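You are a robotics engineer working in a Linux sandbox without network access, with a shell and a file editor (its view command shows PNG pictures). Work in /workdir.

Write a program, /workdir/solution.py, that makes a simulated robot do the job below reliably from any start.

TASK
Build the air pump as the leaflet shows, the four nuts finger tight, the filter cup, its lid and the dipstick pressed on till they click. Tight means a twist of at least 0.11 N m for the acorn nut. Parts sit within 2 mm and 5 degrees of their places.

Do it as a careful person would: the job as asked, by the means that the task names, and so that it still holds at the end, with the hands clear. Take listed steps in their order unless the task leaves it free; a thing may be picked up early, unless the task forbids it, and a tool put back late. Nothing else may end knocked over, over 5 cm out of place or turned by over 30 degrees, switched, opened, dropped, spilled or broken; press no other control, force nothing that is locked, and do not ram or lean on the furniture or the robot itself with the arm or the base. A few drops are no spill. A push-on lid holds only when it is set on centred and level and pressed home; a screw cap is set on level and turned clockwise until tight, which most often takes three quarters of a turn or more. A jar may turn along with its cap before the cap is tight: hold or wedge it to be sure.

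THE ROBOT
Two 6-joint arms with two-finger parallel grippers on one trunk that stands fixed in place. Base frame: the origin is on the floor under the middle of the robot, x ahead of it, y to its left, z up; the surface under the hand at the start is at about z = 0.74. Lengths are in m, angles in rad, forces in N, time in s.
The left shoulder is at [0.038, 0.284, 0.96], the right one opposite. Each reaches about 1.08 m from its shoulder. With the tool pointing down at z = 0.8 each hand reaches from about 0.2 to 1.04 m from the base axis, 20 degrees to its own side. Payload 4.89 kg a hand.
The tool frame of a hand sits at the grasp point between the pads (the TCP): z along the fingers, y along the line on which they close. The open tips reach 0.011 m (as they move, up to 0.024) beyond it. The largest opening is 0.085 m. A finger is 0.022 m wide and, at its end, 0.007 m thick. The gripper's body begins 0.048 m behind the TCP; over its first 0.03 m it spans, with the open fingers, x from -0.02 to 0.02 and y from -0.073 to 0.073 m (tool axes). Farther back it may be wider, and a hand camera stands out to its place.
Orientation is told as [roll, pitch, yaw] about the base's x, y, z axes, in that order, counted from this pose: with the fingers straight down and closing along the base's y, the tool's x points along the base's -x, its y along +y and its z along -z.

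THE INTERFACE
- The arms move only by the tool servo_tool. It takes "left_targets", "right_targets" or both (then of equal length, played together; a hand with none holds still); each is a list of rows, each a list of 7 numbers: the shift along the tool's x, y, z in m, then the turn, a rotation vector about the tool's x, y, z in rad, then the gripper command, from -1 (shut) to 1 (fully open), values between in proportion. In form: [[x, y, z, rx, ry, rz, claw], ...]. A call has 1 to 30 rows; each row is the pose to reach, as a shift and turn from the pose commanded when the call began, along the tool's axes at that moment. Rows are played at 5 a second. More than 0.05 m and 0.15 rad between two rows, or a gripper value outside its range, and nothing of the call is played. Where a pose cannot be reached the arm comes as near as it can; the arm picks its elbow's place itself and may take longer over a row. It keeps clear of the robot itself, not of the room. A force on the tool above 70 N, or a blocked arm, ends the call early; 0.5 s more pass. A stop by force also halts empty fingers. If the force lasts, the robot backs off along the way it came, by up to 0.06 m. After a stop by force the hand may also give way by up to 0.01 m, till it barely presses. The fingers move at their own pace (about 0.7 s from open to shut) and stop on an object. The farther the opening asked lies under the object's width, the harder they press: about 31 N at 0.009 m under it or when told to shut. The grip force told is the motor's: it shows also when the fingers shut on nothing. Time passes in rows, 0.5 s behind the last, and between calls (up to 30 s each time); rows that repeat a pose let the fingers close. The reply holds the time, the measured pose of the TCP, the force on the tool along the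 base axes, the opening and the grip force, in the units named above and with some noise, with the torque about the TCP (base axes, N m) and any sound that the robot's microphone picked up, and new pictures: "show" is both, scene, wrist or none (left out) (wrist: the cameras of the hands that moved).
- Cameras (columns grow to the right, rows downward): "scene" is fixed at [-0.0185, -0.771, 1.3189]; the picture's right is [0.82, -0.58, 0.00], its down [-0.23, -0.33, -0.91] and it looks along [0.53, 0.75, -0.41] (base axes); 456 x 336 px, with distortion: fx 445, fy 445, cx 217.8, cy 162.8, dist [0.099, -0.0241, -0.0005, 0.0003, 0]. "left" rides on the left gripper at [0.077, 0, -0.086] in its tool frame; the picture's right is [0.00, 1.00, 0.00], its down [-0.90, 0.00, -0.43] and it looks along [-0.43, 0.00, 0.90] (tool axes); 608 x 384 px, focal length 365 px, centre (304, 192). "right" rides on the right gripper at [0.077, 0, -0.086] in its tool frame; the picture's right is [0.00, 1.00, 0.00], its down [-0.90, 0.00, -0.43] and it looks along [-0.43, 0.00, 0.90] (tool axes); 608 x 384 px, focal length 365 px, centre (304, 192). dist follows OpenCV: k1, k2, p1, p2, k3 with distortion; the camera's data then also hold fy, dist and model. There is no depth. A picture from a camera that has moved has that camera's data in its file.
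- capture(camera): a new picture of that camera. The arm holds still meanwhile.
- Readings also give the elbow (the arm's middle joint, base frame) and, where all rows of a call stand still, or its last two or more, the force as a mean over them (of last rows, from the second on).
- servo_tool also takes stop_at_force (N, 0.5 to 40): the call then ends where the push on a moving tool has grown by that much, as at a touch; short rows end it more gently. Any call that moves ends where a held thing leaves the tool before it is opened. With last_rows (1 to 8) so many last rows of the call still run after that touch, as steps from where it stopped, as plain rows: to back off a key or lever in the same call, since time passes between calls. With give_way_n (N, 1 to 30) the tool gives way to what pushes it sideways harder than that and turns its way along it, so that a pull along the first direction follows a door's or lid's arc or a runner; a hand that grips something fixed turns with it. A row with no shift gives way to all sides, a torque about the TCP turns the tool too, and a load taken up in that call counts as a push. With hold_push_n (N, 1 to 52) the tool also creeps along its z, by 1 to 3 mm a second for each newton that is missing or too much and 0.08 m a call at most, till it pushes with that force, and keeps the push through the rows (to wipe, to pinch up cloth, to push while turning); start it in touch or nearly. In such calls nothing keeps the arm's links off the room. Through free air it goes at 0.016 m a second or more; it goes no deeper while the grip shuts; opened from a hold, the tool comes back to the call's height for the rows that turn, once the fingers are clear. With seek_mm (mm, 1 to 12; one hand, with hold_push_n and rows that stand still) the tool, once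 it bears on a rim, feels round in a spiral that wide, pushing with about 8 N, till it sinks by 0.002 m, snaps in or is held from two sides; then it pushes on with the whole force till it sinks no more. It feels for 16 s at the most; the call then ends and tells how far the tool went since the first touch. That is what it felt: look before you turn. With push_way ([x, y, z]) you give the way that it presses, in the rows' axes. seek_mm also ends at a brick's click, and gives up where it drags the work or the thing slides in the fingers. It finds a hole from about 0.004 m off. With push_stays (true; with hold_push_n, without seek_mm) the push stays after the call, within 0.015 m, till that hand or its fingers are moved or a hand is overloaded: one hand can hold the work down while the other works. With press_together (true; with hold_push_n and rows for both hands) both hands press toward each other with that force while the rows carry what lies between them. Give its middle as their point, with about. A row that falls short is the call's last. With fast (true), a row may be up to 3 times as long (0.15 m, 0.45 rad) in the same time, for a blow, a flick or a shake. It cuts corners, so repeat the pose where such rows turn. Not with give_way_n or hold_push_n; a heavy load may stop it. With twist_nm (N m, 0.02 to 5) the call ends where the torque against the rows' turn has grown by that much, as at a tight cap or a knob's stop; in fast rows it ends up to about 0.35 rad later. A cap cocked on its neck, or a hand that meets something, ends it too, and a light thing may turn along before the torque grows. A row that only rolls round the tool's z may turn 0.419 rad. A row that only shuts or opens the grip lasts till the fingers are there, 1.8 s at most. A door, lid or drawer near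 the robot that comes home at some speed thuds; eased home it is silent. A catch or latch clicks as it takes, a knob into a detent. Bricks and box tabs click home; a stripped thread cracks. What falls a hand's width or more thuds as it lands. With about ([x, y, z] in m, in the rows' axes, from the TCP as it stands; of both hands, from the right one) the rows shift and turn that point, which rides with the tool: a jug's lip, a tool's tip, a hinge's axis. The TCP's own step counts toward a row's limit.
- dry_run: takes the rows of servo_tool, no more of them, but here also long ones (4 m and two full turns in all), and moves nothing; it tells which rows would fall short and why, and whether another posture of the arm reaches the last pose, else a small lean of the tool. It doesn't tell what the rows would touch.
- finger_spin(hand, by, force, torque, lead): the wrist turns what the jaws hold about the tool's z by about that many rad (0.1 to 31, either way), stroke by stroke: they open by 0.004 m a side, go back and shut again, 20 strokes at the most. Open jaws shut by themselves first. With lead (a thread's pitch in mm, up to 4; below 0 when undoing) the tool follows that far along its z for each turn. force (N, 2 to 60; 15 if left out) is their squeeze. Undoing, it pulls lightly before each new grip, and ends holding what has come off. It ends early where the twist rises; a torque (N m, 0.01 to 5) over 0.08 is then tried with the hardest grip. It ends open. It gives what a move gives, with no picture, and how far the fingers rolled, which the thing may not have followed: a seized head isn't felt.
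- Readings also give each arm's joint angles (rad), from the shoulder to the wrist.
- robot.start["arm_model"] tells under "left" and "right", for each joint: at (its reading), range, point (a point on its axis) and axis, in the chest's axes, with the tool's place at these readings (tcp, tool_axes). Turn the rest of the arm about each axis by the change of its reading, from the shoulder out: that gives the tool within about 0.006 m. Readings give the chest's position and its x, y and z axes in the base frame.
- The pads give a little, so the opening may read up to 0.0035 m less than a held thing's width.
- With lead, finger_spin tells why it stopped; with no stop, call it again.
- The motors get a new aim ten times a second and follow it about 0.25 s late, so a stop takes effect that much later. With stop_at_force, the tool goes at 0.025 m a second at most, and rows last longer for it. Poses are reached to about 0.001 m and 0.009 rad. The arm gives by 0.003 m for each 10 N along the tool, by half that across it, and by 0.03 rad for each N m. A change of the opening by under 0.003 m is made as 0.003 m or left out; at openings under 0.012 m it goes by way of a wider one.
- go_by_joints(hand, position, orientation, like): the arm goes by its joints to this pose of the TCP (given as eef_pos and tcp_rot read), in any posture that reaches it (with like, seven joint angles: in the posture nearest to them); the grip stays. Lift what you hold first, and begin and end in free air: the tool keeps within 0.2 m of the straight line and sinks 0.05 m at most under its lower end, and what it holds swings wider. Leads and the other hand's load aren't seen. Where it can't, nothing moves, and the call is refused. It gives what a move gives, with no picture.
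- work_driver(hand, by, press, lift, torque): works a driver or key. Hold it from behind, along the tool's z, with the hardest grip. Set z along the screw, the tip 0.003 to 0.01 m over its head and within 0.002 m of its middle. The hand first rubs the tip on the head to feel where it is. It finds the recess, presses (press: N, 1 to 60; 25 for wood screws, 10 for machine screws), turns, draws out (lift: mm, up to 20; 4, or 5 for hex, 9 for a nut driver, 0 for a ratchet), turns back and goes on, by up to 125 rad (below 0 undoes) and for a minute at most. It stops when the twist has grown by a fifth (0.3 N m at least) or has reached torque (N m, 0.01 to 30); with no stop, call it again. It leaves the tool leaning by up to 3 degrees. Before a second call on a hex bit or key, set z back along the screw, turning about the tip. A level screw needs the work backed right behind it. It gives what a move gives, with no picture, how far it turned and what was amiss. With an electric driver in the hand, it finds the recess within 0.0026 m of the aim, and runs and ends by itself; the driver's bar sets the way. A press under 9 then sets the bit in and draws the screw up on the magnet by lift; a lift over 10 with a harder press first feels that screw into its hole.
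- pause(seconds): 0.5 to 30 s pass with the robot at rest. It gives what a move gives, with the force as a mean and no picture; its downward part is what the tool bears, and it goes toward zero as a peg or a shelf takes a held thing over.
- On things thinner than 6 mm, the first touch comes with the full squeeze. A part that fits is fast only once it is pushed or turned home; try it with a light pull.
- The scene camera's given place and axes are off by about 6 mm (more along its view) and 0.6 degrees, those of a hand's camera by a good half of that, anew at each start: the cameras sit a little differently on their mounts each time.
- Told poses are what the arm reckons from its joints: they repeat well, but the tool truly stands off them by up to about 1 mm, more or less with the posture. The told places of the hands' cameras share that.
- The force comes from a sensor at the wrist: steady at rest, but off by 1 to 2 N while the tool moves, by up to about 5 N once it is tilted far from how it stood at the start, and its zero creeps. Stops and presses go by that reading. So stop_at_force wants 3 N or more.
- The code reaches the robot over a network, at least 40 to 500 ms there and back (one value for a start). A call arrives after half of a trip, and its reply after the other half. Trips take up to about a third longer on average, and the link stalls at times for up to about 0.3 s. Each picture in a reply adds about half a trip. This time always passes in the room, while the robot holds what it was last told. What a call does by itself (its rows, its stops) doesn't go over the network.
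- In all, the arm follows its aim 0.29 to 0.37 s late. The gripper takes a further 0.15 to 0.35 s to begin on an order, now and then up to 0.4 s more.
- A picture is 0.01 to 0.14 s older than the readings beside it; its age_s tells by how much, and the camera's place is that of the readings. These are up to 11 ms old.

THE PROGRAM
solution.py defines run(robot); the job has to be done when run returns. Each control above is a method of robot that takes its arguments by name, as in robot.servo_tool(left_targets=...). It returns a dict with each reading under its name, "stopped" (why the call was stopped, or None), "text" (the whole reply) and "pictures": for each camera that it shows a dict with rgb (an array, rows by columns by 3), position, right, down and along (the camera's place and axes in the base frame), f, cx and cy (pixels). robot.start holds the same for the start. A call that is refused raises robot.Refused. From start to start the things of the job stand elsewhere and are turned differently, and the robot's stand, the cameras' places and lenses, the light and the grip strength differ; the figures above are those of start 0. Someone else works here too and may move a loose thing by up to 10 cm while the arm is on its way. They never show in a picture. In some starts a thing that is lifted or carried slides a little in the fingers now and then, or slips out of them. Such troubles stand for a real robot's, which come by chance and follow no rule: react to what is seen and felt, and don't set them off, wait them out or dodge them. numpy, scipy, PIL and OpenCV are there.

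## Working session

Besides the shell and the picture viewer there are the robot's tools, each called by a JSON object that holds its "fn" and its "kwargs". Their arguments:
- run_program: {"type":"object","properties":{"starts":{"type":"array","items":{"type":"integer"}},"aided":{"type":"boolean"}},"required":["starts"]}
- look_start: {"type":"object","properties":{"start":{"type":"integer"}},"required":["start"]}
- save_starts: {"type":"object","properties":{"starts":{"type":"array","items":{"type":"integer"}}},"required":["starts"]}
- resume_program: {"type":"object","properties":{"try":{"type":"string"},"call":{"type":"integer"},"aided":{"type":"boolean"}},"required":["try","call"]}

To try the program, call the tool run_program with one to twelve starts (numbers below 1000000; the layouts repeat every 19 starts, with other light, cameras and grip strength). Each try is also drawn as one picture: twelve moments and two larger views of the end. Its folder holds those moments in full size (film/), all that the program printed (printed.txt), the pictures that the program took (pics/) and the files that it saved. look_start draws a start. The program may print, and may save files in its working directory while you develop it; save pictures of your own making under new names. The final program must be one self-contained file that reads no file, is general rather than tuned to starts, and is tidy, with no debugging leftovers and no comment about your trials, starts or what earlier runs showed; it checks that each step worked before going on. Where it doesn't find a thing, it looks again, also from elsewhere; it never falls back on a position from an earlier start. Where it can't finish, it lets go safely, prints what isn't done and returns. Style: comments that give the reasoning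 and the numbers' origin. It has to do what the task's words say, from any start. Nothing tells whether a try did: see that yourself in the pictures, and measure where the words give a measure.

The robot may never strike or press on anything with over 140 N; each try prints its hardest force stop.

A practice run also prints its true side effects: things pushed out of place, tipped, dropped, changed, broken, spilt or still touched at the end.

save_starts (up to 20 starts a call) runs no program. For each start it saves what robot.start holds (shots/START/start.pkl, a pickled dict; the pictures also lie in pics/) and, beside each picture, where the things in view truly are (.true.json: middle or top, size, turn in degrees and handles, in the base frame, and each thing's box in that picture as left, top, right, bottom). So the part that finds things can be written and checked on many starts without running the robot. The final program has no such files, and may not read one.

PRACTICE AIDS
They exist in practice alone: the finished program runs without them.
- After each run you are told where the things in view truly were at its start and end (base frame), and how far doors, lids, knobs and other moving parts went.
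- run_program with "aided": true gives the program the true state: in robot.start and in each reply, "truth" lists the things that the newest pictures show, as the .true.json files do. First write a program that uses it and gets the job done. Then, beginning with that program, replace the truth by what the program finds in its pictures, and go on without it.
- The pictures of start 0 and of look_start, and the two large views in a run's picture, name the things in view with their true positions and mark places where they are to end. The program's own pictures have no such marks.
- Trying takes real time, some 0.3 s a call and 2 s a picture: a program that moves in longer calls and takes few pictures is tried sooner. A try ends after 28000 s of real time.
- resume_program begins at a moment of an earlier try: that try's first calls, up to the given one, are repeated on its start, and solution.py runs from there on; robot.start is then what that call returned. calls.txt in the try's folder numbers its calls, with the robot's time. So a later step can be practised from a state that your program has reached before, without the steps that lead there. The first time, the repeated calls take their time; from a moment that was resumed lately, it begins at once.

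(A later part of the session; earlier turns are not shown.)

```bash
cd /workdir && cat src/e_bench.py src/f_grasps.py
```

```text
# ---------------------------------------------------------------------------------------------
# The bench: what stands on it, and how it is found in pictures
# ---------------------------------------------------------------------------------------------
SURE = 0.45         # true parts score 0.6 to 0.95, the best false matches about 0.3


class Agreement:
    """How well a flat outline agrees with an overhead view at each spot, turned its best way."""

    def __init__(self, mosaic, face, yaws):
        self.mosaic = mosaic
        maps = np.array([mosaic.scan(face, pose(mosaic.eye - FAR * UP, turn(z=yaw))) for yaw in yaws])
        self.scores, self.yaws = maps.max(0), np.array(yaws)[maps.argmax(0)]

    def best(self, most, weight):
        return [pose(self.mosaic.on_level((column, row), self.mosaic.eye[2] - FAR), turn(z=self.yaws[row, column]))
                for column, row in peaks(self.scores * weight, 0.12, 9, most)]


class Bench:
    def __init__(self, pump):
        self.pump = pump
        self.height = pump[2, 3]
        self.loose, self.built = [], []
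        self.fixed = [block(pump, (-600, 900), (-1500, 1500), (-50, 0)),           # the bench top
                      block(pump, (-68, 46), (-70, 70), (0, 6.5)),                 # base plate
                      block(pump, (-37, 37), (-50, 50), (0, DECK), 12),            # crankcase
                      block(pump, (-12, 12), (-56, 56), (25, 60)),                 # its plugs
                      block(pump, (30, 52), (-12, 12), (46, 70)),                  # hub
                      block(pump @ pose((0, 0, 58.1 * MM), turn(y=np.pi / 2)), (-55, 55), (-55, 55), (50, 66), 55),
                      post(pump, TUBE, 0, 11, (0, TUBE_TOP)), post(pump, 0, 0, 18, (DECK, 135)),
                      *(post(pump, x, y, 4, (DECK, STUD_TOP)) for x, y in STUDS)]
        # Until they are measured, all that may stand beside and behind the pump is kept clear of.
        self.fittings = [block(pump, (-260, 90), (-700, 520), (0, 70)), block(pump, (90, 500), (-1200, 520), (0, 280))]

    def solids(self, without=(), loose=True):
        parts = self.built + (self.loose if loose else [])
        return Solids(self.fixed + self.fittings
                      + [solid for part in parts if part not in without for solid in part.solids()])

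    def spot(self, x, y, z=0.0):
        return apply(self.pump, np.array([x, y, z]) * MM)

    def local(self, point):
        return apply(inverse(self.pump), point) / MM

    def overhead(self, views, level, pitch):
        """A view from above of all that the arms can reach of the bench, true for a level in mm."""
        return overhead(views, self.spot(-260, -580), self.spot(260, 560), self.height + level * MM, pitch * MM)

    def measure_fittings(self, views):
        """Finds the plates' board, the washers' strip and the feet of the two leaflet stands."""
        mosaic = self.overhead(views, 9, 2)
        yaws = bearing(self.pump[:, 0]) + np.arange(-12, 13, 2) * DEG
        fittings = []
        for width, length in ((170, 220), (48, 250)):
            wood = cv2.blur(mosaic.paint("wood"), (width // 2, length // 2))
            face = flat(slab(width, length, 1, 0))
            if fittings:        # the board would hold the strip's outline too
                wood[mosaic.outline(Shape([prism(slab(190, 240, 1, 0), 1)]), frame) > 0] = 0
            found = Agreement(mosaic, face, yaws).best(1, (wood / max(wood.max(), 0.3)) ** 6)
            if not found:
                return False
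            frame = shifted(fit(face, found[0], [mosaic], (0.005, 0.005, 0, 0, 0, 0.02)), -9 * MM * UP)
            fittings.append(block(frame, (-width / 2, width / 2), (-length / 2, length / 2), (0, 9)))
        # The strip carries four pegs for the washers and, at its far end, a tube.
        fittings += [post(frame, 0, y, 6, (0, 18.5)) for y in (100, 50, 0, -50)] + [post(frame, 0, -100, 10.5, (0, 66))]
        mosaic = self.overhead(views, 0, 2)
        # The pump's leaflet leans back by 28 degrees. The one beside it shows its back: a thin foot
        # with two ribs, and the sheet leaning over them to 37 mm behind the foot's edge.
        foot = self.stand_foot(mosaic, 225)
        fittings.append(block(foot @ pose(axes=turn(y=28 * DEG)), (-2, 200), (-235, 235), (-30, 305)))
        foot = self.stand_foot(mosaic, -220)
        fittings += [block(foot, (-2, 200), (-215, 215), (0, 4)), block(foot, (10, 200), (-215, 215), (0, 150)),
                     block(foot, (28, 200), (-215, 215), (0, 272))]
        # Farther to the right stands another kit.
        self.fittings = fittings + [block(self.pump, (-230, 500), (-1200, -600), (0, 120)),
                                    block(self.pump, (90, 500), (-1200, -560), (0, 280))]
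        return True

    def stand_foot(self, mosaic, y):
        """The clearest long straight edge behind the row of fittings, as a pose at its middle."""
        along = np.linspace(-190, 190, 96)[:, None] * MM
        yaws = bearing(self.pump[:, 0]) + np.arange(-14, 14.1, 0.4) * DEG
        lines = np.array([along * heading(yaw + np.pi / 2) for yaw in yaws])
        feet = []
        for x in range(84, 230):
            cosine, sine = (sample(field, mosaic.pixels(self.spot(x, y) + lines)).mean(1) for field in mosaic.grain)
            scores = cosine * np.cos(2 * yaws) - sine * np.sin(2 * yaws)
            feet.append((scores.max(), pose(self.spot(x, y), turn(z=yaws[scores.argmax()]))))
        # A printed frame runs just behind the edge, so the nearest of the clear lines counts. If
        # there is none, the stand is taken to be as near as it could stand.
        clear = 0.9 * max(0.6, *(score for score, _ in feet))
        return next((foot for score, foot in feet if score > clear), pose(self.spot(84, y), self.pump[:3, :3]))

    def good_views(self, kind, frame, views, solids):
        """The three nearest views that show most of a part."""
        low, high = kind.shape.corners.min(0), kind.shape.corners.max(0)
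        probes = apply(frame, (low + high) / 2 + 0.35 * (high - low) * [(0, 0, 1), (1, 1, 1), (1, -1, 1), (-1, 1, 1), (-1, -1, 1)])
        chosen = []
        for view in sorted(views, key=lambda view: np.linalg.norm(view.eye - probes[0])):
            shown = sample(view.free, view.pixels(probes)) > 0.5
            if shown.sum() >= 4 and (shown & ~solids.hide(view.eye, probes)).sum() >= 4 and len(chosen) < 3:
                chosen.append(view)
        return chosen

    def recognise(self, views, kinds, known=()):
        """The parts of these kinds that the views show, apart from the known ones."""
        solids, maps = self.solids(loose=False), {}
        found = list(known)
        for attempt in range(3):
            wanted = [kind for kind in kinds if attempt < len(kind.levels)
                      and sum(part.kind is kind for part in found + self.built) < kind.count]
            guesses = []
            for kind in wanted:
                level = kind.levels[attempt]
                starts = (self.by_face(kind, views, level, maps) if kind.face else
                          self.by_colour(kind, views, level, solids))
                for frames in starts:
                    x, y, _ = self.local(frames[0][:3, 3])
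                    if not (-260 < x < 230 and abs(y) < 580) or any(clash(Part(kind, frames[0]), part) for part in found):
                        continue
                    seen = self.good_views(kind, frames[0], views, solids)
                    if seen:
                        first = max((locate(kind, frame, seen[:1], (4, 3, 2, 1)) for frame in frames), key=score_of)
                        if first.score > 0.3:
                            guesses.append(locate(kind, first.frame, seen))
            for part in sorted(guesses, key=score_of, reverse=True):
                if (part.score > SURE and not any(clash(part, other) for other in found + self.built)
                        and sum(other.kind is part.kind for other in found + self.built) < part.kind.count):
                    found.append(part)
        return found[len(known):]

    def by_face(self, kind, views, level, maps):
        """Lists of likely poses, one for each spot where the kind's flat outline seems to be."""
        pitch = 2 if kind.width > 30 else 1
        top = 6 * round((level + kind.shape.bodies[0][:, 2].max() / MM) / 6)
        if (kind.face, top) not in maps:
            yaws = np.arange(0, np.pi, 6 * DEG) if kind.turns else [0.0]
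            maps[kind.face, top] = Agreement(self.overhead(views, top, pitch), kind.face, yaws)
        agreement = maps[kind.face, top]
        coloured = cv2.blur(agreement.mosaic.paint(kind.paint), (int(kind.width / pitch),) * 2)
        for frame in agreement.best(3 + kind.count, np.minimum(1, 2.5 * coloured)):
            frame[2, 3] = self.height + level * MM
            # The head may point either way, and a plate that slid off its rails lies aslant.
            others = ([turn(z=np.pi)] if kind.turns == 1 else
                      [turn(y=20 * DEG), turn(y=-20 * DEG)] if kind.levels is RACKED else [])
            yield [frame] + [frame @ pose(axes=axes) for axes in others]

    def by_colour(self, kind, views, level, solids):
        """Lists of likely poses, one for each patch of the kind's colour that is thick enough."""
        patches, level = [], self.height + level * MM
        for view in sorted(views, key=lambda view: view.eye[2]):
            size = kind.width * MM * view.focal / (view.eye[2] - level)
            for pixel in peaks(cv2.GaussianBlur(view.paint(kind.paint), (0, 0), size / 3), 0.4, int(size), 12):
                spot = view.on_level(pixel, level + 10 * MM)
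                patches.append((np.linalg.norm(spot - view.eye), spot - 10 * MM * UP, view))
        taken = []
        for _, spot, view in sorted(patches, key=lambda patch: patch[0]):
            if any(np.linalg.norm(spot - other) < 8 * MM for other in taken):
                continue
            taken.append(spot)
            if solids.distances(spot[None] + 12 * MM * UP).min() < 0 or solids.hide(view.eye, spot + 12 * MM * UP)[0]:
                continue
            frames = [kind.resting(rest, spot, yaw) for rest in kind.rests for yaw in
                      (np.arange(0, 360, 20) if rest is ON_SIDE else (0, 30) if kind.turns else (0,)) * np.array(DEG)]
            frames = [view.centred(kind.shape, frame, kind.paint) for frame in frames]
            colourings = [view.colouring(kind.shape, frame, kind.paint) for frame in frames]
            merits = np.array([inside - around for inside, around in colourings])
            best = [frames[index] for index in np.argsort(-merits)[:5] if merits[index] > max(0.3, merits.max() - 0.15)]
            if best:
                yield best


def judge(kind, frame, views):
    """From 0 to 1: how well the views bear out a part's edges and colour."""
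    scores = []
    for view in views:
        inside, around = view.colouring(kind.shape, frame, kind.paint)
        # A small part would also fit inside a larger one of its colour, but not with a clear margin.
        scores.append(view.support(kind.shape, frame) * min(1, inside / 0.75) * (1 if kind.face else 1 - around))
    return float(np.mean(scores))


def locate(kind, frame, views, spreads=(4, 3, 2, 1.5, 1, 1)):
    """A resting part, fitted to the views from a pose near the true one."""
    rise, slant = (0.004 if kind.face or len(views) > 1 else 0.0005), (0.1 if kind.levels is RACKED else 0)
    spin = 0.3 if kind.turns or frame[2, 2] < 0.5 else 0
    frame = fit(kind.shape, frame, views, (0.01, 0.01, rise, slant, slant, spin), spreads)
    return Part(kind, frame, judge(kind, frame, views))


def in_fingers(kind, frame, view):
    """A held part's pose, from a guess. Between the pads it can only shift and turn in their plane."""
    axes = view.tool[:3, :3]
    firm = fit(kind.shape, frame, [view], (0.0005, 0.0002, 0.0002, 0.003, 0.02, 0.003), (3, 2, 1.5, 1, 1), axes)
    # One view hardly tells a shift across the fingers from one along them. What slides is drawn
    # down by its weight, so that is tried, and believed only if it fits clearly better.
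    slid = [fit(kind.shape, shifted(frame, -drop * UP), [view], (0.0003, 0.0002, 0.003, 0.003, 0.2, 0.003),
                (5, 3, 2, 1.5, 1, 1), axes) for drop in np.arange(0, 10, 2) * MM]
    return max([firm, *slid], key=lambda found: view.support(kind.shape, found) + 0.06 * (found is firm))


def score_of(part):
    return part.score


def clash(part, other):
    """Whether two findings are of one thing, as they lie in each other."""
    return any(Solids(a.solids()).distances(b.waist[None]).min() < 3 * MM for a, b in ((part, other), (other, part)))
# ---------------------------------------------------------------------------------------------
# Choosing how to take a part and how to set it down
# ---------------------------------------------------------------------------------------------
FROM_ABOVE = np.array([[0, 1, 0], [1, 0, 0], [0, 0, -1.0]])     # the tool in a part's frame, closing along its x
STEEPEST = 64 * DEG     # a hand that leans more has its wrist on the bench


@dataclasses.dataclass
class Hold:
    """A way to hold a part: the tool's pose in the part's frame, and the opening on it."""
    tool: np.ndarray
    width: float
    cost: float
    rough: bool = False     # the part will turn in the closing fingers, so its pose there is not known


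@dataclasses.dataclass
class Transfer:
    arm: Arm
    hold: Hold
    opening: float          # before the grip
    goal: np.ndarray        # the part's pose when it is let go
    cost: float


@dataclasses.dataclass
class Seat:
    """Where a part is to end. It meets what guides it `entry` mm above that."""
    kind: Kind
    frame: np.ndarray
    entry: float
    span: float                              # mm between finger tips that press on its top
    clicks: bool = False
    leans: tuple = (0, 9, -9, 18, -18)       # degrees between the hand and the part's axis

    def raised(self, height):
        return shifted(self.frame, height * MM * UP)


def hold_at(waist, axes, width, across, depth, cost, rough=False):
    """The hold that has the waist `depth` mm from the finger tips and `across` mm off the pads' middle."""
    place = waist - axes @ (across * MM, 0, tip_reach(width * MM) - depth * MM)
    return Hold(pose(place, axes), width * MM, cost, rough)


def holds_of(kind, leans):
    """The holds of a kind with the hand at these angles (degrees) to its axis, the surest first."""
    grips = [(0, kind.width)] + ([(90, kind.crosswise)] if kind.crosswise else [])
    if kind.turns == 1:
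        grips.append((180, kind.width))
    offsets = (0, 12, -12, 24, -24) if kind.width > 50 else (0, 2.5, -2.5, 5, -5)
    holds = [hold_at(kind.waist * MM * UP, turn(z=spin * DEG) @ turn(x=lean * DEG) @ FROM_ABOVE, width, across, depth,
                     0.5 * rank + 1.5 * abs(across) / max(offsets) + 3 * (width > 80))
             for spin, width in grips for lean in leans for across in offsets for rank, depth in enumerate(kind.depths)]
    return sorted(holds, key=lambda hold: hold.cost)


def rough_holds(part):
    """Holds that are not square to a part: one that lies aslant, or too close to something for a true hold."""
    corners = part.kind.shape.corners @ part.frame[:3, :3].T
    middle = (part.kind.height / 2 if part.kind.height < 0.03 else part.kind.waist * MM) * UP
    # The finger tips go down to just over what the part rests on.
    deepest = (part.frame[2, :3] @ middle - corners[:, 2].min()) / MM - 0.5
    if part.aslant:
        tries = [(bearing(part.frame[:3, 1]) + side, 0, deepest) for side in (0, np.pi)]
    else:
        tries = itertools.product(np.arange(0, 360, 15) * DEG, (0, 15, -15), (4, 2))
    holds = []
    for side, lean, depth in tries:
        axes = tool_axes(side, lean * DEG)
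        width = np.ptp(corners @ axes[:, 1]) / MM
        if width < min(80, 1.6 * part.kind.width):
            holds.append(hold_at(middle, part.frame[:3, :3].T @ axes, width, 0, depth, 4 + width / 20, rough=True))
    return holds


def depth_of(kind, hold):
    """How far the tool has to draw back till its finger tips are clear of the part."""
    return tip_reach(hold.width) - apply(inverse(hold.tool), kind.shape.corners)[:, 2].min()


@functools.cache
def same_turns(kind):
    """The turns about its axis that leave a part as it is."""
    count = kind.turns or 24
    return np.array([pose(axes=turn(z=2 * np.pi * step / count)) for step in range(count)])


def cheapest(arm, tools, openings, solids, bound=np.inf):
    """The cost and number of the tool pose with least against it: an awkward arm, a leaning hand, little room.

    The cost is inf if none can be had at all the openings for less than `bound`.
    """
    tools = np.array(tools)
    leans = np.arccos(np.minimum(1, -tools[:, 2, 2].clip(-1)))
    # The two fingers have to reach down about equally far.
    costs = np.array([2 * lean ** 2 + 0.6 * arm.strain(tool) if lean < STEEPEST and abs(tool[2, 1]) < 0.25 else np.inf
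                      for tool, lean in zip(tools, leans)])
    hands = [gripper_balls(round(opening, 4)) for opening in openings]
    groups = ([(fingers, 3 * MM, 0.25) for fingers, _, _ in hands] + [(links, 12 * MM, 0.5) for _, links, _ in hands]
              + [(hands[0][2], 12 * MM, 1.0)])
    for balls, ample, weight in groups:
        alive = np.flatnonzero(costs < bound)
        if len(alive):
            room = solids.clearance(moved_balls(tools[alive], balls))
            costs[alive] += np.where(room < 0, np.inf, weight * np.maximum(0, 1 - room / ample))
    for number in np.argsort(costs):
        # The arm also has to be able to come and go, along the fingers and upward.
        tool = tools[number]
        if costs[number] < bound and all(arm.clearance(near, [], solids) > 0.005
                                         for near in (tool, backed(tool, 0.06), shifted(tool, 0.04 * UP))):
            return costs[number], number
    return np.inf, None


def best_pick(arm, part, hold, solids, bound):
    """The cheapest of a hold's equal turns on a part as it lies: the cost, the turned hold, the opening."""
    best = np.inf, hold, OPEN
    turned = hold.tool[None] if hold.rough else same_turns(part.kind) @ hold.tool
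    for margin, extra in ((6 * MM, 0), (3 * MM, 0.8)):      # between each pad and the part, before they close
        opening = min(OPEN, hold.width + 2 * margin)
        cost, number = cheapest(arm, part.frame @ turned, (opening, hold.width), solids, min(bound, best[0]) - extra)
        if number is not None:
            best = cost + extra, dataclasses.replace(hold, tool=turned[number]), opening
    return best


def best_place(arm, hold, goals, solids, bound=np.inf):
    """The cheapest of some poses to let a held part go at, and its cost."""
    cost, number = cheapest(arm, goals @ hold.tool, (min(OPEN, hold.width + 7 * MM), hold.width), solids, bound)
    return cost, None if number is None else goals[number]


def release_pose(arm, hold, seat, solids):
    """The cost of bringing a part to its seat with a hold, and the lowest pose down to which the hand can go along."""
    for height in (*range(8), *range(8, 80, 4)):
        if height < max(1, seat.entry - 6):
            cost, goal = best_place(arm, hold, seat.raised(height) @ same_turns(seat.kind), solids)
            if goal is not None:
                return cost + min(1.0, height / 8), goal
    return np.inf, None


class Planner:
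    """The ways to bring one part nearer to its seat. Each gives a Transfer, or None if it cannot be done."""

    def __init__(self, bench, arms, part, seat):
        self.bench, self.arms, self.seat, self.kind = bench, arms, seat, part.kind
        self.origin, self.solids = part.waist, bench.solids([part])

    def transfer(self, part, holds, place):
        """A cheap way to take the part with one of the holds; `place` gives the cost and pose of letting it go.

        The first arm is preferred. The surest holds come first, so the search ends after a few finds.
        """
        best, finds = Transfer(None, None, OPEN, None, np.inf), 0
        for hold, (rank, arm) in itertools.product(holds, enumerate(self.arms)):
            if hold.cost >= best.cost - 0.3 or finds == 12:
                break
            cost = hold.cost + 0.6 * rank
            pick_cost, turned, opening = best_pick(arm, part, hold, self.solids, best.cost - cost)
            if pick_cost < np.inf:
                place_cost, goal = place(arm, turned)
                finds += goal is not None
                if cost + pick_cost + place_cost < best.cost:
                    best = Transfer(arm, turned, opening, goal, cost + pick_cost + place_cost)
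        return best if finds else None

    def spots(self):
        """Roomy spots on the bench, from which an arm can take the part on to its seat; the nearest first."""
        def reaches(arm, point):
            return any(arm.joints(pose(point + 0.03 * UP, tool_axes(side))) is not None for side in (0, np.pi))

        seat = self.seat.frame[:3, 3]
        arms = [arm for arm in self.arms if reaches(arm, seat)]
        spots = np.array([self.bench.spot(x, y) for x in range(-185, 101, 15) for y in range(-540, 451, 15)])
        room = self.solids.distances(spots + 5 * MM * UP)[1:].min(0) - self.kind.width * MM / 2
        costs = (np.linalg.norm(spots - self.origin, axis=1) + np.linalg.norm(spots - seat, axis=1)
                 + 12 * np.maximum(0, 0.06 - room))
        chosen = []
        for index in np.argsort(costs):
            spot = spots[index]
            if (room[index] > 0.025 and len(chosen) < 12 and all(math.dist(spot, other) > 0.05 for other in chosen)
                    and any(reaches(arm, spot * 1.03) for arm in arms)):
                chosen.append(spot)
        return chosen

    def set_down(self, arm, hold, choices):
        """The cost and pose of the best place on the bench; `choices` are stacks of poses, the likeliest first."""
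        # A finger's corner may reach the bench first; the part then drops these last millimetres.
        hand = moved_balls(choices[0][0] @ hold.tool, np.vstack(gripper_balls(hold.width)))
        drop = max(0.6 * MM, self.bench.height + 0.2 * MM - (hand[:, 2] - hand[:, 3]).min())
        best = np.inf, None
        for number, goals in enumerate(choices if drop < 3.5 * MM else ()):
            extra = 0.1 * number + drop / (3 * MM)
            cost, goal = best_place(arm, hold, pose(drop * UP) @ goals, self.solids, best[0] - extra)
            if goal is not None:
                best = cost + extra, shifted(goal, -drop * UP)
        return best

    def to_seat(self, part):
        holds = holds_of(self.kind, self.seat.leans)
        if self.kind is NUT:        # to be turned, it is held by two flats on the tool's axis
            holds = [hold for hold in holds if hold.width < 15 * MM and np.hypot(*hold.tool[:2, 3]) < 0.1 * MM]
        return self.transfer(part, holds, lambda arm, hold: release_pose(arm, hold, self.seat, self.solids))

    def to_stand(self, part):
        """Stands the part upright where it is easily taken again."""
        if self.kind is DIPSTICK or not self.spots:
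            return None
        if part.aslant:
            # A plate that has slid off the ends of its rails lies on them again 22 mm farther uphill.
            goal = shifted(part.frame, -22 * MM * unit(part.frame[:3, 2] * (1, 1, 0)) + 9 * MM * UP)
            return self.transfer(part, rough_holds(part), lambda arm, hold: best_place(arm, hold, goal[None], self.solids))
        # A lying part is taken with the hand leaning one way and let go with it leaning the other way.
        leans = (54, -54, 45, -45, 36, -36) if part.lying else (0, 9, -9, 18, -18, 27, -27, 36, -36)
        choices = [np.array([self.kind.resting(UPRIGHT, spot, yaw) for yaw in np.arange(0, 360, 20) * DEG])
                   for spot in self.spots]
        return self.transfer(part, holds_of(self.kind, leans), lambda arm, hold: self.set_down(arm, hold, choices))

    def to_open_spot(self, part):
        """Lays a lying part down where, and pointing so that, the hand can lean enough to take it on."""
        holds = holds_of(self.kind, [side * lean for lean in range(54, 127, 9) for side in (1, -1)]) + rough_holds(part)
        if not part.lying or not self.transfer(part, holds, lambda arm, hold: (0, part.frame)):
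            return None
        # The hand leans toward the part's top, and does so most easily toward the robot.
        for way, spot in itertools.product((180, 135, 225, 90, 270), self.spots[:6]):
            goal = self.kind.resting(part.frame[:3, :3], spot, way * DEG - bearing(part.frame[:3, 2]))
            transfer = self.transfer(part, holds, lambda arm, hold: self.set_down(arm, hold, [goal[None]]))
            if transfer and (self.to_seat(Part(self.kind, goal)) or self.to_stand(Part(self.kind, goal))):
                return transfer
        return None
```

```bash
cd /workdir && cat src/g_job.py
```

```text
# ---------------------------------------------------------------------------------------------
# The job
# ---------------------------------------------------------------------------------------------
BENCH_HEIGHT = 0.74     # as the task tells it; the pump's fit corrects it
CLICK_FORCE = 34        # push fits take up to 30 N, and the sensor may be off by a few


class Job:
    def __init__(self, robot):
        self.robot = robot
        self.arms = [Arm(robot, "left"), Arm(robot, "right")]
        self.bench = None
        self.busy = None            # the arm that is over the bench
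        self.held = None            # the part in its fingers
        self.hold = None
        self.last_seen = None       # where to look first for the part that is wanted

    # ----- moving and looking -----------------------------------------------------------------
    def solids(self, without=()):
        if self.bench is None:      # nothing on the bench is as high as the hands are at the start
            return Solids([block(pose(), (150, 2000), (-2000, 2000), (0, 1045))])
        return self.bench.solids(without)

    def use(self, arm):
        """Parks the other arm beside the bench, so that the two never meet."""
        for other in self.arms:
            if other is not arm and self.busy in (other, None):
                other.travel(pose((0.3, 0.58 * other.side, 1.12), tool_axes(np.pi)), self.solids())
        self.busy = arm

    def look(self, arm, target, distance, tilt=15, earlier=(), without=()):
        """A view of a point, from about `tilt` degrees off the vertical and from another side than the earlier ones."""
        self.use(arm)
        solids, hand = self.solids(), gripper_balls(arm.opening)
        screens = self.solids(without)
        options = []
        for side, slant, farther in itertools.product(np.arange(0, 360, 30) * DEG, (0, 15, 30, 45), (0, 0.05, 0.11)):
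            axes = tool_axes(side, (slant - 25.45) * DEG)
            camera = pose(axes=axes) @ arm.mount
            # The point is put a little above the picture's middle, clear of the fingers.
            sight = camera[:3, :3] @ unit(np.array([0, -0.1, 1]))
            tool = pose(target - (distance + farther) * sight - camera[:3, 3], axes)
            angles, now = arm.joints(tool), arm.joints(arm.aim)
            if angles is not None:
                alike = sum(max(0, 1 - angle_between(sight, target - view.eye) / (35 * DEG)) for view in earlier)
                options.append((abs(slant - tilt) / 30 + 12 * farther + arm.strain(tool) + 4 * alike
                                + (0 if now is None else 0.1 * abs(angles - now)[5]), tool))
        options.sort(key=lambda option: option[0])
        probes = target + 0.008 * np.array([(0, 0, 0), (1, 0, 0), (-1, 0, 0), (0, 1, 0), (0, -1, 0)])
        for hidden_allowed in (0, 2, 5):
            for _, tool in options:
                hidden = screens.hide((tool @ arm.mount)[:3, 3], probes).sum() if hidden_allowed < 5 else 0
                if hidden <= hidden_allowed and arm.clearance(tool, hand, solids) > 0.008 and arm.path(arm.aim, tool, solids):
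                    arm.travel(tool, solids)
                    return arm.picture()
        return None

    def nearest_arms(self, point):
        return sorted(self.arms, key=lambda arm: np.linalg.norm(apply(arm.mirror, arm.shoulder) - point)
                      - 0.15 * (arm is self.busy))

    def glance(self, target, distance, **how):
        """A list with the view of the first arm that can take it."""
        for arm in self.nearest_arms(target):
            view = self.look(arm, target, distance, **how)
            if view:
                return [view.mask_fingers()]
        return []

    # ----- getting to know the bench ----------------------------------------------------------
    def find_pump(self):
        """The pump's pose to a few mm, from high above."""
        body = Shape([prism(slab(114, 140, 1, 0, x=-11), 6.3), prism(slab(74, 100, 12, 6), 80)])
        for x, y in ((0.55, 0.1), (0.8, 0.15), (0.55, -0.3), (0.55, 0.45), (0.35, 0), (0.8, -0.3)):
            for view in self.glance(np.array([x, y, BENCH_HEIGHT]), 0.52, tilt=0):
                tries = []
                for pixel in peaks(cv2.blur(view.paint("pump blue"), (91, 91)), 0.15, 61, 3):
                    spot = view.on_level(pixel, BENCH_HEIGHT + 0.02) - 0.02 * UP
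                    for yaw in np.arange(-30, 31, 6) * DEG:
                        frame = view.centred(body, pose(spot, turn(z=yaw)), "pump blue")
                        for _ in range(2):
                            frame[:3, 3] = view.on_level(view.slide(PUMP, frame, 30)[1], BENCH_HEIGHT)
                        frame = fit(PUMP, frame, [view], (0.01, 0.01, 0.005, 0, 0, 0.1))
                        tries.append((view.support(PUMP, frame), frame))
                score, frame = max(tries, key=lambda scored: scored[0], default=(0, None))
                if score > 0.55:
                    return frame
        raise Failed("the pump is nowhere to be seen")

    def survey(self):
        """Measures the pump, both cameras' mounts, the fittings and the loose parts."""
        for arm in self.arms:
            arm.mount = rough_mount(HandView(self.robot.start["pictures"][arm.name], arm.measured[:3, 3],
                                             arm.gap, arm.mount))
        self.bench = Bench(self.find_pump())
        views = []
        for arm in self.nearest_arms(self.bench.spot(0, 0)):
            own = []
            for tilt in (15, 30, 30, 30, 45, 45):
                own += filter(None, [self.look(arm, self.bench.spot(0, 0, 142), 0.25, tilt, own)])
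                if len(own) >= 4:
                    pump, mount = calibrate(PUMP, self.bench.pump, own, arm.mount)
                    if np.median([view.support(PUMP, pump) for view in own]) > 0.6:
                        break
            else:
                raise Failed(f"the {arm.name} camera does not show the pump as it should be")
            arm.mount = mount
            if views:
                shift = self.bench.pump[:3, 3] - pump[:3, 3]
                arm.rebase(shift)
                for view in own:
                    view.tool, view.camera = shifted(view.tool, shift), shifted(view.camera, shift)
            else:
                self.bench = Bench(pump)
            for x, y in ((-130, 130), (60, 130), (60, 380), (-130, 380)):
                own += filter(None, [self.look(arm, self.bench.spot(x, y * arm.side), 0.36, 0)])
            views += [view.mask_fingers() for view in own]
        if not self.bench.measure_fittings(views):
            raise Failed("the board with the plates or the strip with the washers is not to be seen")
        self.bench.loose = self.bench.recognise(views, KINDS)
        # What is still missing may be hidden by the pump, and would be in the way there.
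        for x, y in ((95, 0), (-95, 0)):
            if len(self.bench.loose) < sum(kind.count for kind in KINDS):
                self.bench.loose += self.bench.recognise(self.glance(self.bench.spot(x, y), 0.28, tilt=0),
                                                         KINDS, self.bench.loose)

    def find(self, kind):
        """The loose parts of a kind; if none is known, it is sought where it was last and then all over the bench."""
        near = self.bench.spot(0, 0) if self.last_seen is None else self.last_seen
        spots = [self.bench.spot(x, y) for x, y in itertools.product((-130, 90), (0, -150, 150, -310, 310, -470, 450))]
        spots.sort(key=lambda spot: np.linalg.norm(spot - near))
        looks = [(near, 0.3, 0), (near, 0.25, 30)]
        looks += [(spot, 0.3, 0) for spot in spots] + [(spot, 0.22, 30) for spot in spots]
        views = []
        for target, distance, tilt in looks:
            if any(part.kind is kind for part in self.bench.loose):
                break
            views += self.glance(target, distance, tilt=tilt, earlier=views[-1:] if tilt else ())
            self.bench.loose += self.bench.recognise(views[-2:], KINDS, self.bench.loose)
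        parts = [part for part in self.bench.loose if part.kind is kind]
        if not parts:
            raise Failed(f"no {kind.name} is to be seen")
        return parts

    def update(self, part, views):
        """Measures a loose part anew; one that the last view does not show is struck from the list."""
        others = [other for other in self.bench.loose if other is not part]
        found = locate(part.kind, part.frame, views)
        if len(views) == 1:
            # At first sight from near by, other ways of lying are weighed too.
            rivals = self.bench.recognise(views, [part.kind], others)
            found = max([found] + [rival for rival in rivals if clash(rival, part)], key=score_of)
        if judge(part.kind, found.frame, views[-1:]) < 0.8 * SURE or any(clash(found, other) for other in others):
            self.bench.loose = others + self.bench.recognise(views[-1:], [part.kind], others)
            raise Mishap(f"the {part.kind.name} is not where it was")
        part.frame, part.score = found.frame, found.score

    # ----- taking and putting down ------------------------------------------------------------
    def choose(self, parts, seat):
        """Which of these parts to take, how, and whether straight to the seat."""
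        arms = sorted(self.arms, key=lambda arm: arm is not self.busy)
        for way in (Planner.to_seat, Planner.to_stand, Planner.to_open_spot):
            for part in sorted(parts, key=lambda part: part.lying):
                transfer = way(Planner(self.bench, arms, part, seat), part)
                if transfer:
                    return transfer, part, way is Planner.to_seat
        return None, parts[0], False

    def fetch(self, seat):
        """Takes a part for a seat; gives the pose to put it down at if it cannot go straight there."""
        transfer, part, _ = self.choose(self.find(seat.kind), seat)
        self.last_seen = part.waist
        arms = [transfer.arm] if transfer else self.nearest_arms(part.waist)
        view = next(filter(None, (self.look(arm, part.waist, 0.16 + seat.kind.width * MM / 2, without=[part])
                                  for arm in arms)), None)
        if view is None:
            raise Failed(f"no camera can be brought to the {seat.kind.name}")
        self.update(part, [view.mask_fingers()])
        transfer, part, straight = self.choose([part], seat)
        if transfer is None:
            raise Failed(f"there is no way to grip the {seat.kind.name} where it lies")
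        self.use(transfer.arm)
        self.take(part, transfer, view)
        return None if straight else transfer.goal

    def take(self, part, transfer, first_view):
        """Looks at a part once more from just above, grips it and lifts it."""
        arm, hold, kind = transfer.arm, transfer.hold, part.kind
        arm.opening = transfer.opening
        depth = depth_of(kind, hold)
        arm.travel(backed(part.frame @ hold.tool, depth + 0.035), self.solids())
        self.update(part, [first_view, arm.picture().mask_fingers()])
        tool = part.frame @ hold.tool
        arm.settle(backed(tool, depth + 3 * MM))
        # A thin part on a flat top is taken with the finger tips on that top. They reach farther
        # as they close, so the hand draws back by that much after the touch.
        growth = tip_reach(hold.width) - tip_reach(transfer.opening)
        grounded = self.solids([part]).clearance(moved_balls(tool, gripper_balls(hold.width)[0])) < 0.6 * MM
        touched = arm.feel((depth + 3 * MM + grounded * (growth + 2 * MM)) * tool[:3, 2], 5)
        if touched and (tool[:3, 3] - arm.measured[:3, 3]) @ tool[:3, 2] > 2 * MM:
            raise Mishap(f"a finger met something over the {kind.name}")
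        if touched and growth > 1.2 * MM:
            arm.play([backed(arm.aim, growth - 0.7 * MM)])
        arm.grip(hold.width - 10 * MM)
        # The pads give by up to 3.5 mm, and a part may turn in them to its narrowest.
        widths = [hold.width, *([kind.width * MM] if hold.rough else []), *([kind.crosswise * MM] if kind is NUT else [])]
        if not min(widths) - 4 * MM < arm.gap < max(widths) + 2 * MM:
            raise Mishap(f"the fingers did not close on the {kind.name}")
        # The pads have drawn the part to their middle.
        gripped = inverse(arm.measured) @ part.frame
        gripped[1, 3] -= apply(gripped, kind.waist * MM * UP)[1]
        self.bench.loose.remove(part)
        self.held, self.hold = part, dataclasses.replace(hold, tool=inverse(gripped), width=arm.gap)
        arm.load = moved_balls(gripped, np.vstack([box_balls(x, y, z, 9, 1) for x, y, z, _ in kind.boxes()]))
        arm.move(shifted(arm.aim, 0.025 * UP))

    def still_held(self):
        """Empty fingers close on to the opening asked, 10 mm under the part's width."""
        return self.held is not None and self.busy.gap > self.hold.width - 3.5 * MM

    def look_in_hand(self):
        """Measures how the part sits in the fingers, since it may have slid on the way."""
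        arm, kind = self.busy, self.held.kind
        view = arm.picture().mask_fingers()
        arm.unloaded = np.array(arm.reading("mean force"))
        if not self.still_held():
            raise Mishap(f"the {kind.name} has slipped out of the fingers")
        if not self.hold.rough:
            frame = in_fingers(kind, view.tool @ inverse(self.hold.tool), view)
            self.hold = dataclasses.replace(self.hold, tool=inverse(frame) @ view.tool)

    def let_go(self):
        """Opens just enough and rises clear of the part."""
        arm, rise = self.busy, depth_of(self.held.kind, self.hold) + 8 * MM
        arm.grip(self.hold.width + 7 * MM)
        self.held, arm.load = None, None
        arm.move(shifted(arm.aim, rise * UP))

    def put_down(self, goal):
        """Sets the held part down by feel, where it is to rest at this pose."""
        arm, part = self.busy, self.held
        above = shifted(goal, 0.014 * UP)
        arm.travel(above @ self.hold.tool, self.solids())
        self.look_in_hand()
        arm.move(above @ self.hold.tool)
        arm.feel(-0.02 * UP, 4)
        part.frame = goal
        if part.aslant:     # it tips level onto its rails
            part.frame = pose((*goal[:2, 3], self.bench.height + RACKED[0] * MM), turn(z=bearing(goal[:3, 1]) - np.pi / 2))
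        self.last_seen = part.waist
        self.bench.loose.append(part)
        self.let_go()

    def recover(self):
        """Frees the hand after a mishap; a part that it still holds is put back where it lay."""
        arm = self.busy
        arm.ease()
        if self.held and not self.still_held():
            self.last_seen = np.array([*arm.measured[:2, 3], self.bench.height])
            self.held, arm.load = None, None
        if not self.held:
            arm.grip(max(arm.opening, arm.gap + 6 * MM))
        arm.move(shifted(arm.aim, 0.04 * UP))
        if self.held:
            self.put_down(self.held.frame)

    # ----- setting in -------------------------------------------------------------------------
    def set_in(self, seat):
        """Brings the held part over its seat and lowers it by feel; tells whether it got all the way."""
        arm = self.busy
        for attempt in range(3):
            _, goal = release_pose(arm, self.hold, seat, self.solids())
            if goal is None:
                break
            over = pose(seat.raised(seat.entry + 7)[:3, 3], goal[:3, :3])
            arm.travel(over @ self.hold.tool, self.solids())
            self.look_in_hand()
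            if best_place(arm, self.hold, goal[None], self.solids())[1] is None:
                continue
            arm.settle(over @ self.hold.tool)
            if self.lower(seat, goal):
                return goal[2, 3] < seat.frame[2, 3] + 1.5 * MM
            arm.move(over @ self.hold.tool)
        raise Mishap(f"the {seat.kind.name} does not go onto its seat")

    def lower(self, seat, goal):
        """Feels the held part down to a pose; tells whether it got there."""
        def lacking():
            return (arm.measured @ inverse(self.hold.tool))[2, 3] - goal[2, 3]

        arm = self.busy
        # A nut stops on the start of the thread, and what clicks stops 4 mm over its seat.
        enough = (seat.entry - 1 if seat.kind is NUT else 5.5 if seat.clicks else 1.5) * MM
        for _ in range(3):
            before = lacking()
            arm.feel(-(before + 1.5 * MM) * UP, 5)
            if lacking() < enough or lacking() > before - 1.5 * MM:
                break
        if lacking() > enough and seat.kind is not NUT:
            arm.press(10, seek_mm=3)
        if not self.still_held():
            raise Mishap(f"the {seat.kind.name} has slipped out of the fingers")
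        return lacking() < enough + (2.5 * MM if seat.kind is NUT else 0)

    def screw_on(self, seat):
        """Runs the held nut down its stud till the twist is well over the 0.11 N m that count as tight."""
        arm, hold = self.busy, self.hold
        self.held, arm.load = None, None
        for _ in range(6):
            # M8 has a pitch of 1.25 mm. Each call ends with the fingers open.
            arm.note(self.robot.finger_spin(hand=arm.name, by=20, force=20, torque=0.2, lead=1.25))
            arm.aim, arm.opening, arm.sureness = arm.measured, arm.gap, 0
            if arm.reply["stopped"]:
                break
        reason, lacking = str(arm.reply["stopped"]), (arm.measured @ inverse(hold.tool))[2, 3] - seat.frame[2, 3]
        arm.move(shifted(arm.aim, 0.025 * UP))
        return "torque asked" in reason and lacking < 2.5 * MM

    def tamp(self, seat):
        """Presses a part home with the finger tips on its top; tells whether it clicked."""
        kind = seat.kind
        top = kind.shape.bodies[0 if kind is HEAD else -1][:, 2].max() * UP
        holds = [hold_at(top, turn(x=lean * DEG) @ FROM_ABOVE, seat.span, 0, -11 * abs(np.sin(lean * DEG)), 0)
                 for lean in (0, 9, -9, 18, -18, 27, -27)]
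        solids = self.solids()
        plans = [(*release_pose(arm, hold, seat, solids), arm, hold) for arm in self.arms for hold in holds]
        _, goal, arm, hold = min(plans, key=lambda plan: plan[0] - 0.5 * (plan[2] is self.busy))
        if goal is None:
            return False
        self.use(arm)
        arm.opening, heard = hold.width, len(arm.sounds)
        over = pose(seat.raised(min(seat.entry, 60) + 10)[:3, 3], goal[:3, :3]) @ hold.tool
        arm.travel(over, solids)
        arm.tare()
        if arm.feel((goal @ hold.tool)[:3, 3] - over[:3, 3] - 1.5 * MM * UP, 5):
            arm.press(CLICK_FORCE if seat.clicks else 10)
        arm.move(over)
        return len(arm.sounds) > heard

    def seen_on(self, seat):
        """The part as pictures show it on its seat, or None."""
        kind, views = seat.kind, []
        for tilt in (30, 15, 30):
            views += self.glance(apply(seat.frame, kind.height * UP), 0.17, tilt=tilt, earlier=views)
            if views:
                frame = fit(kind.shape, seat.frame, views, (0.001, 0.001, 0.002, 0.02, 0.02, 0.3 if kind is NUT else 0.01))
                off = inverse(seat.frame) @ frame
                if (judge(kind, frame, views) > 0.35 and np.linalg.norm(off[:3, 3]) < 2 * MM
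                        and angle_between(off[:3, 2], UP) < 4 * DEG):
                    return Part(kind, frame)
        return None

    def fasten(self, seat):
        """Puts the held part on its seat for good; gives it as it is seen there."""
        arm = self.busy
        heard = len(arm.sounds)
        self.last_seen = seat.frame[:3, 3] * (1, 1, 0) + self.bench.height * UP
        self.set_in(seat)
        if seat.kind is NUT:
            fast = self.screw_on(seat)
        else:
            if seat.clicks:
                arm.press(CLICK_FORCE)
            fast = not seat.clicks or any("snap" in sound or "click" in sound for sound in arm.sounds[heard:])
            self.let_go()
            fast = fast or self.tamp(seat)
        part = self.seen_on(seat)
        if part is None and seat.kind is not NUT:
            self.tamp(seat)
            part = self.seen_on(seat)
        if part is None:
            raise Mishap(f"the {seat.kind.name} is not on its seat")
        if not fast:
            raise Failed(f"the {seat.kind.name} is on, but not fast")
        return part

    def install(self, seat):
        """Gets a part onto a seat, by way of the bench where needed; gives its pose there."""
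        self.last_seen, troubled = None, False
        for arm in self.arms:
            arm.shunned.clear()
        for _ in range(12):
            try:
                if troubled:
                    self.recover()
                    troubled = False
                stopover = self.fetch(seat)
                if stopover is None:
                    self.bench.built.append(self.fasten(seat))
                    return self.bench.built[-1].frame
                self.put_down(stopover)
            except Mishap as mishap:
                print(f"Trying again: {mishap}.")
                self.busy.shunned.append(self.busy.bound_for)
                troubled = True
        raise Failed(f"the {seat.kind.name} could not be fitted")

    def build(self):
        """The leaflet's steps. Heights are those of the parts' undersides over the bench."""
        def at(x, y, z, base=None):
            middle = self.bench.spot(0, 0) if base is None else base[:3, 3]
            return pose((*middle[:2], self.bench.height), self.bench.pump[:3, :3]) @ pose(np.array([x, y, z]) * MM)

        def stack(kind, z):
            return self.install(Seat(kind, at(0, 0, z), STUD_TOP - z, 44))

        stack(BASE_GASKET, DECK)
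        stack(CYLINDER, 86)
        stack(COPPER_GASKET, 146)
        valve_plate = stack(VALVE_PLATE, 148)
        self.install(Seat(INTAKE_VALVE, at(0, POCKET, 151, valve_plate), 5, 0))
        self.install(Seat(OUTLET_VALVE, at(0, -POCKET, 151, valve_plate), 5, 0))
        stack(HEAD_GASKET, 156)
        head = stack(HEAD, 157.5)
        for x, y in STUDS:
            self.install(Seat(WASHER, at(x, y, 183.5), STUD_TOP - 183.5, 10))
        for x, y in STUDS:
            self.install(Seat(NUT, at(x, y, 185.1), STUD_TOP - 185.1, 0, leans=(0,)))
        cup = self.install(Seat(CUP, at(0, SPIGOT, 183.5, head), 7.5, 28, clicks=True))
        self.install(Seat(ELEMENT, at(0, 0, 192.5, cup), 9.5, 14))
        self.install(Seat(LID, at(0, 0, 193.5, cup), 22, 15, clicks=True))
        self.install(Seat(DIPSTICK, at(TUBE, 0, 15.2), 46, 0, clicks=True, leans=(27, -27, 36, -36, 45, -45)))

    def withdraw(self):
        """Puts down what is still held and takes the hands away."""
        try:
            if self.held:
                self.recover()
            self.use(None)
        except (Failed, Mishap) as trouble:
            print(f"The hands stay where they are: {trouble}.")


def run(robot):
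    job = Job(robot)
    try:
        job.survey()
        job.build()
        print("The pump is built.")
    except (Failed, Mishap, robot.Refused) as trouble:
        built = [part.kind for part in job.bench.built] if job.bench else []
        print(f"Stopped: {trouble}.")
        print("Not fitted: " + ", ".join(kind.name for kind in KINDS if built.count(kind) < kind.count) + ".")
    job.withdraw()
```

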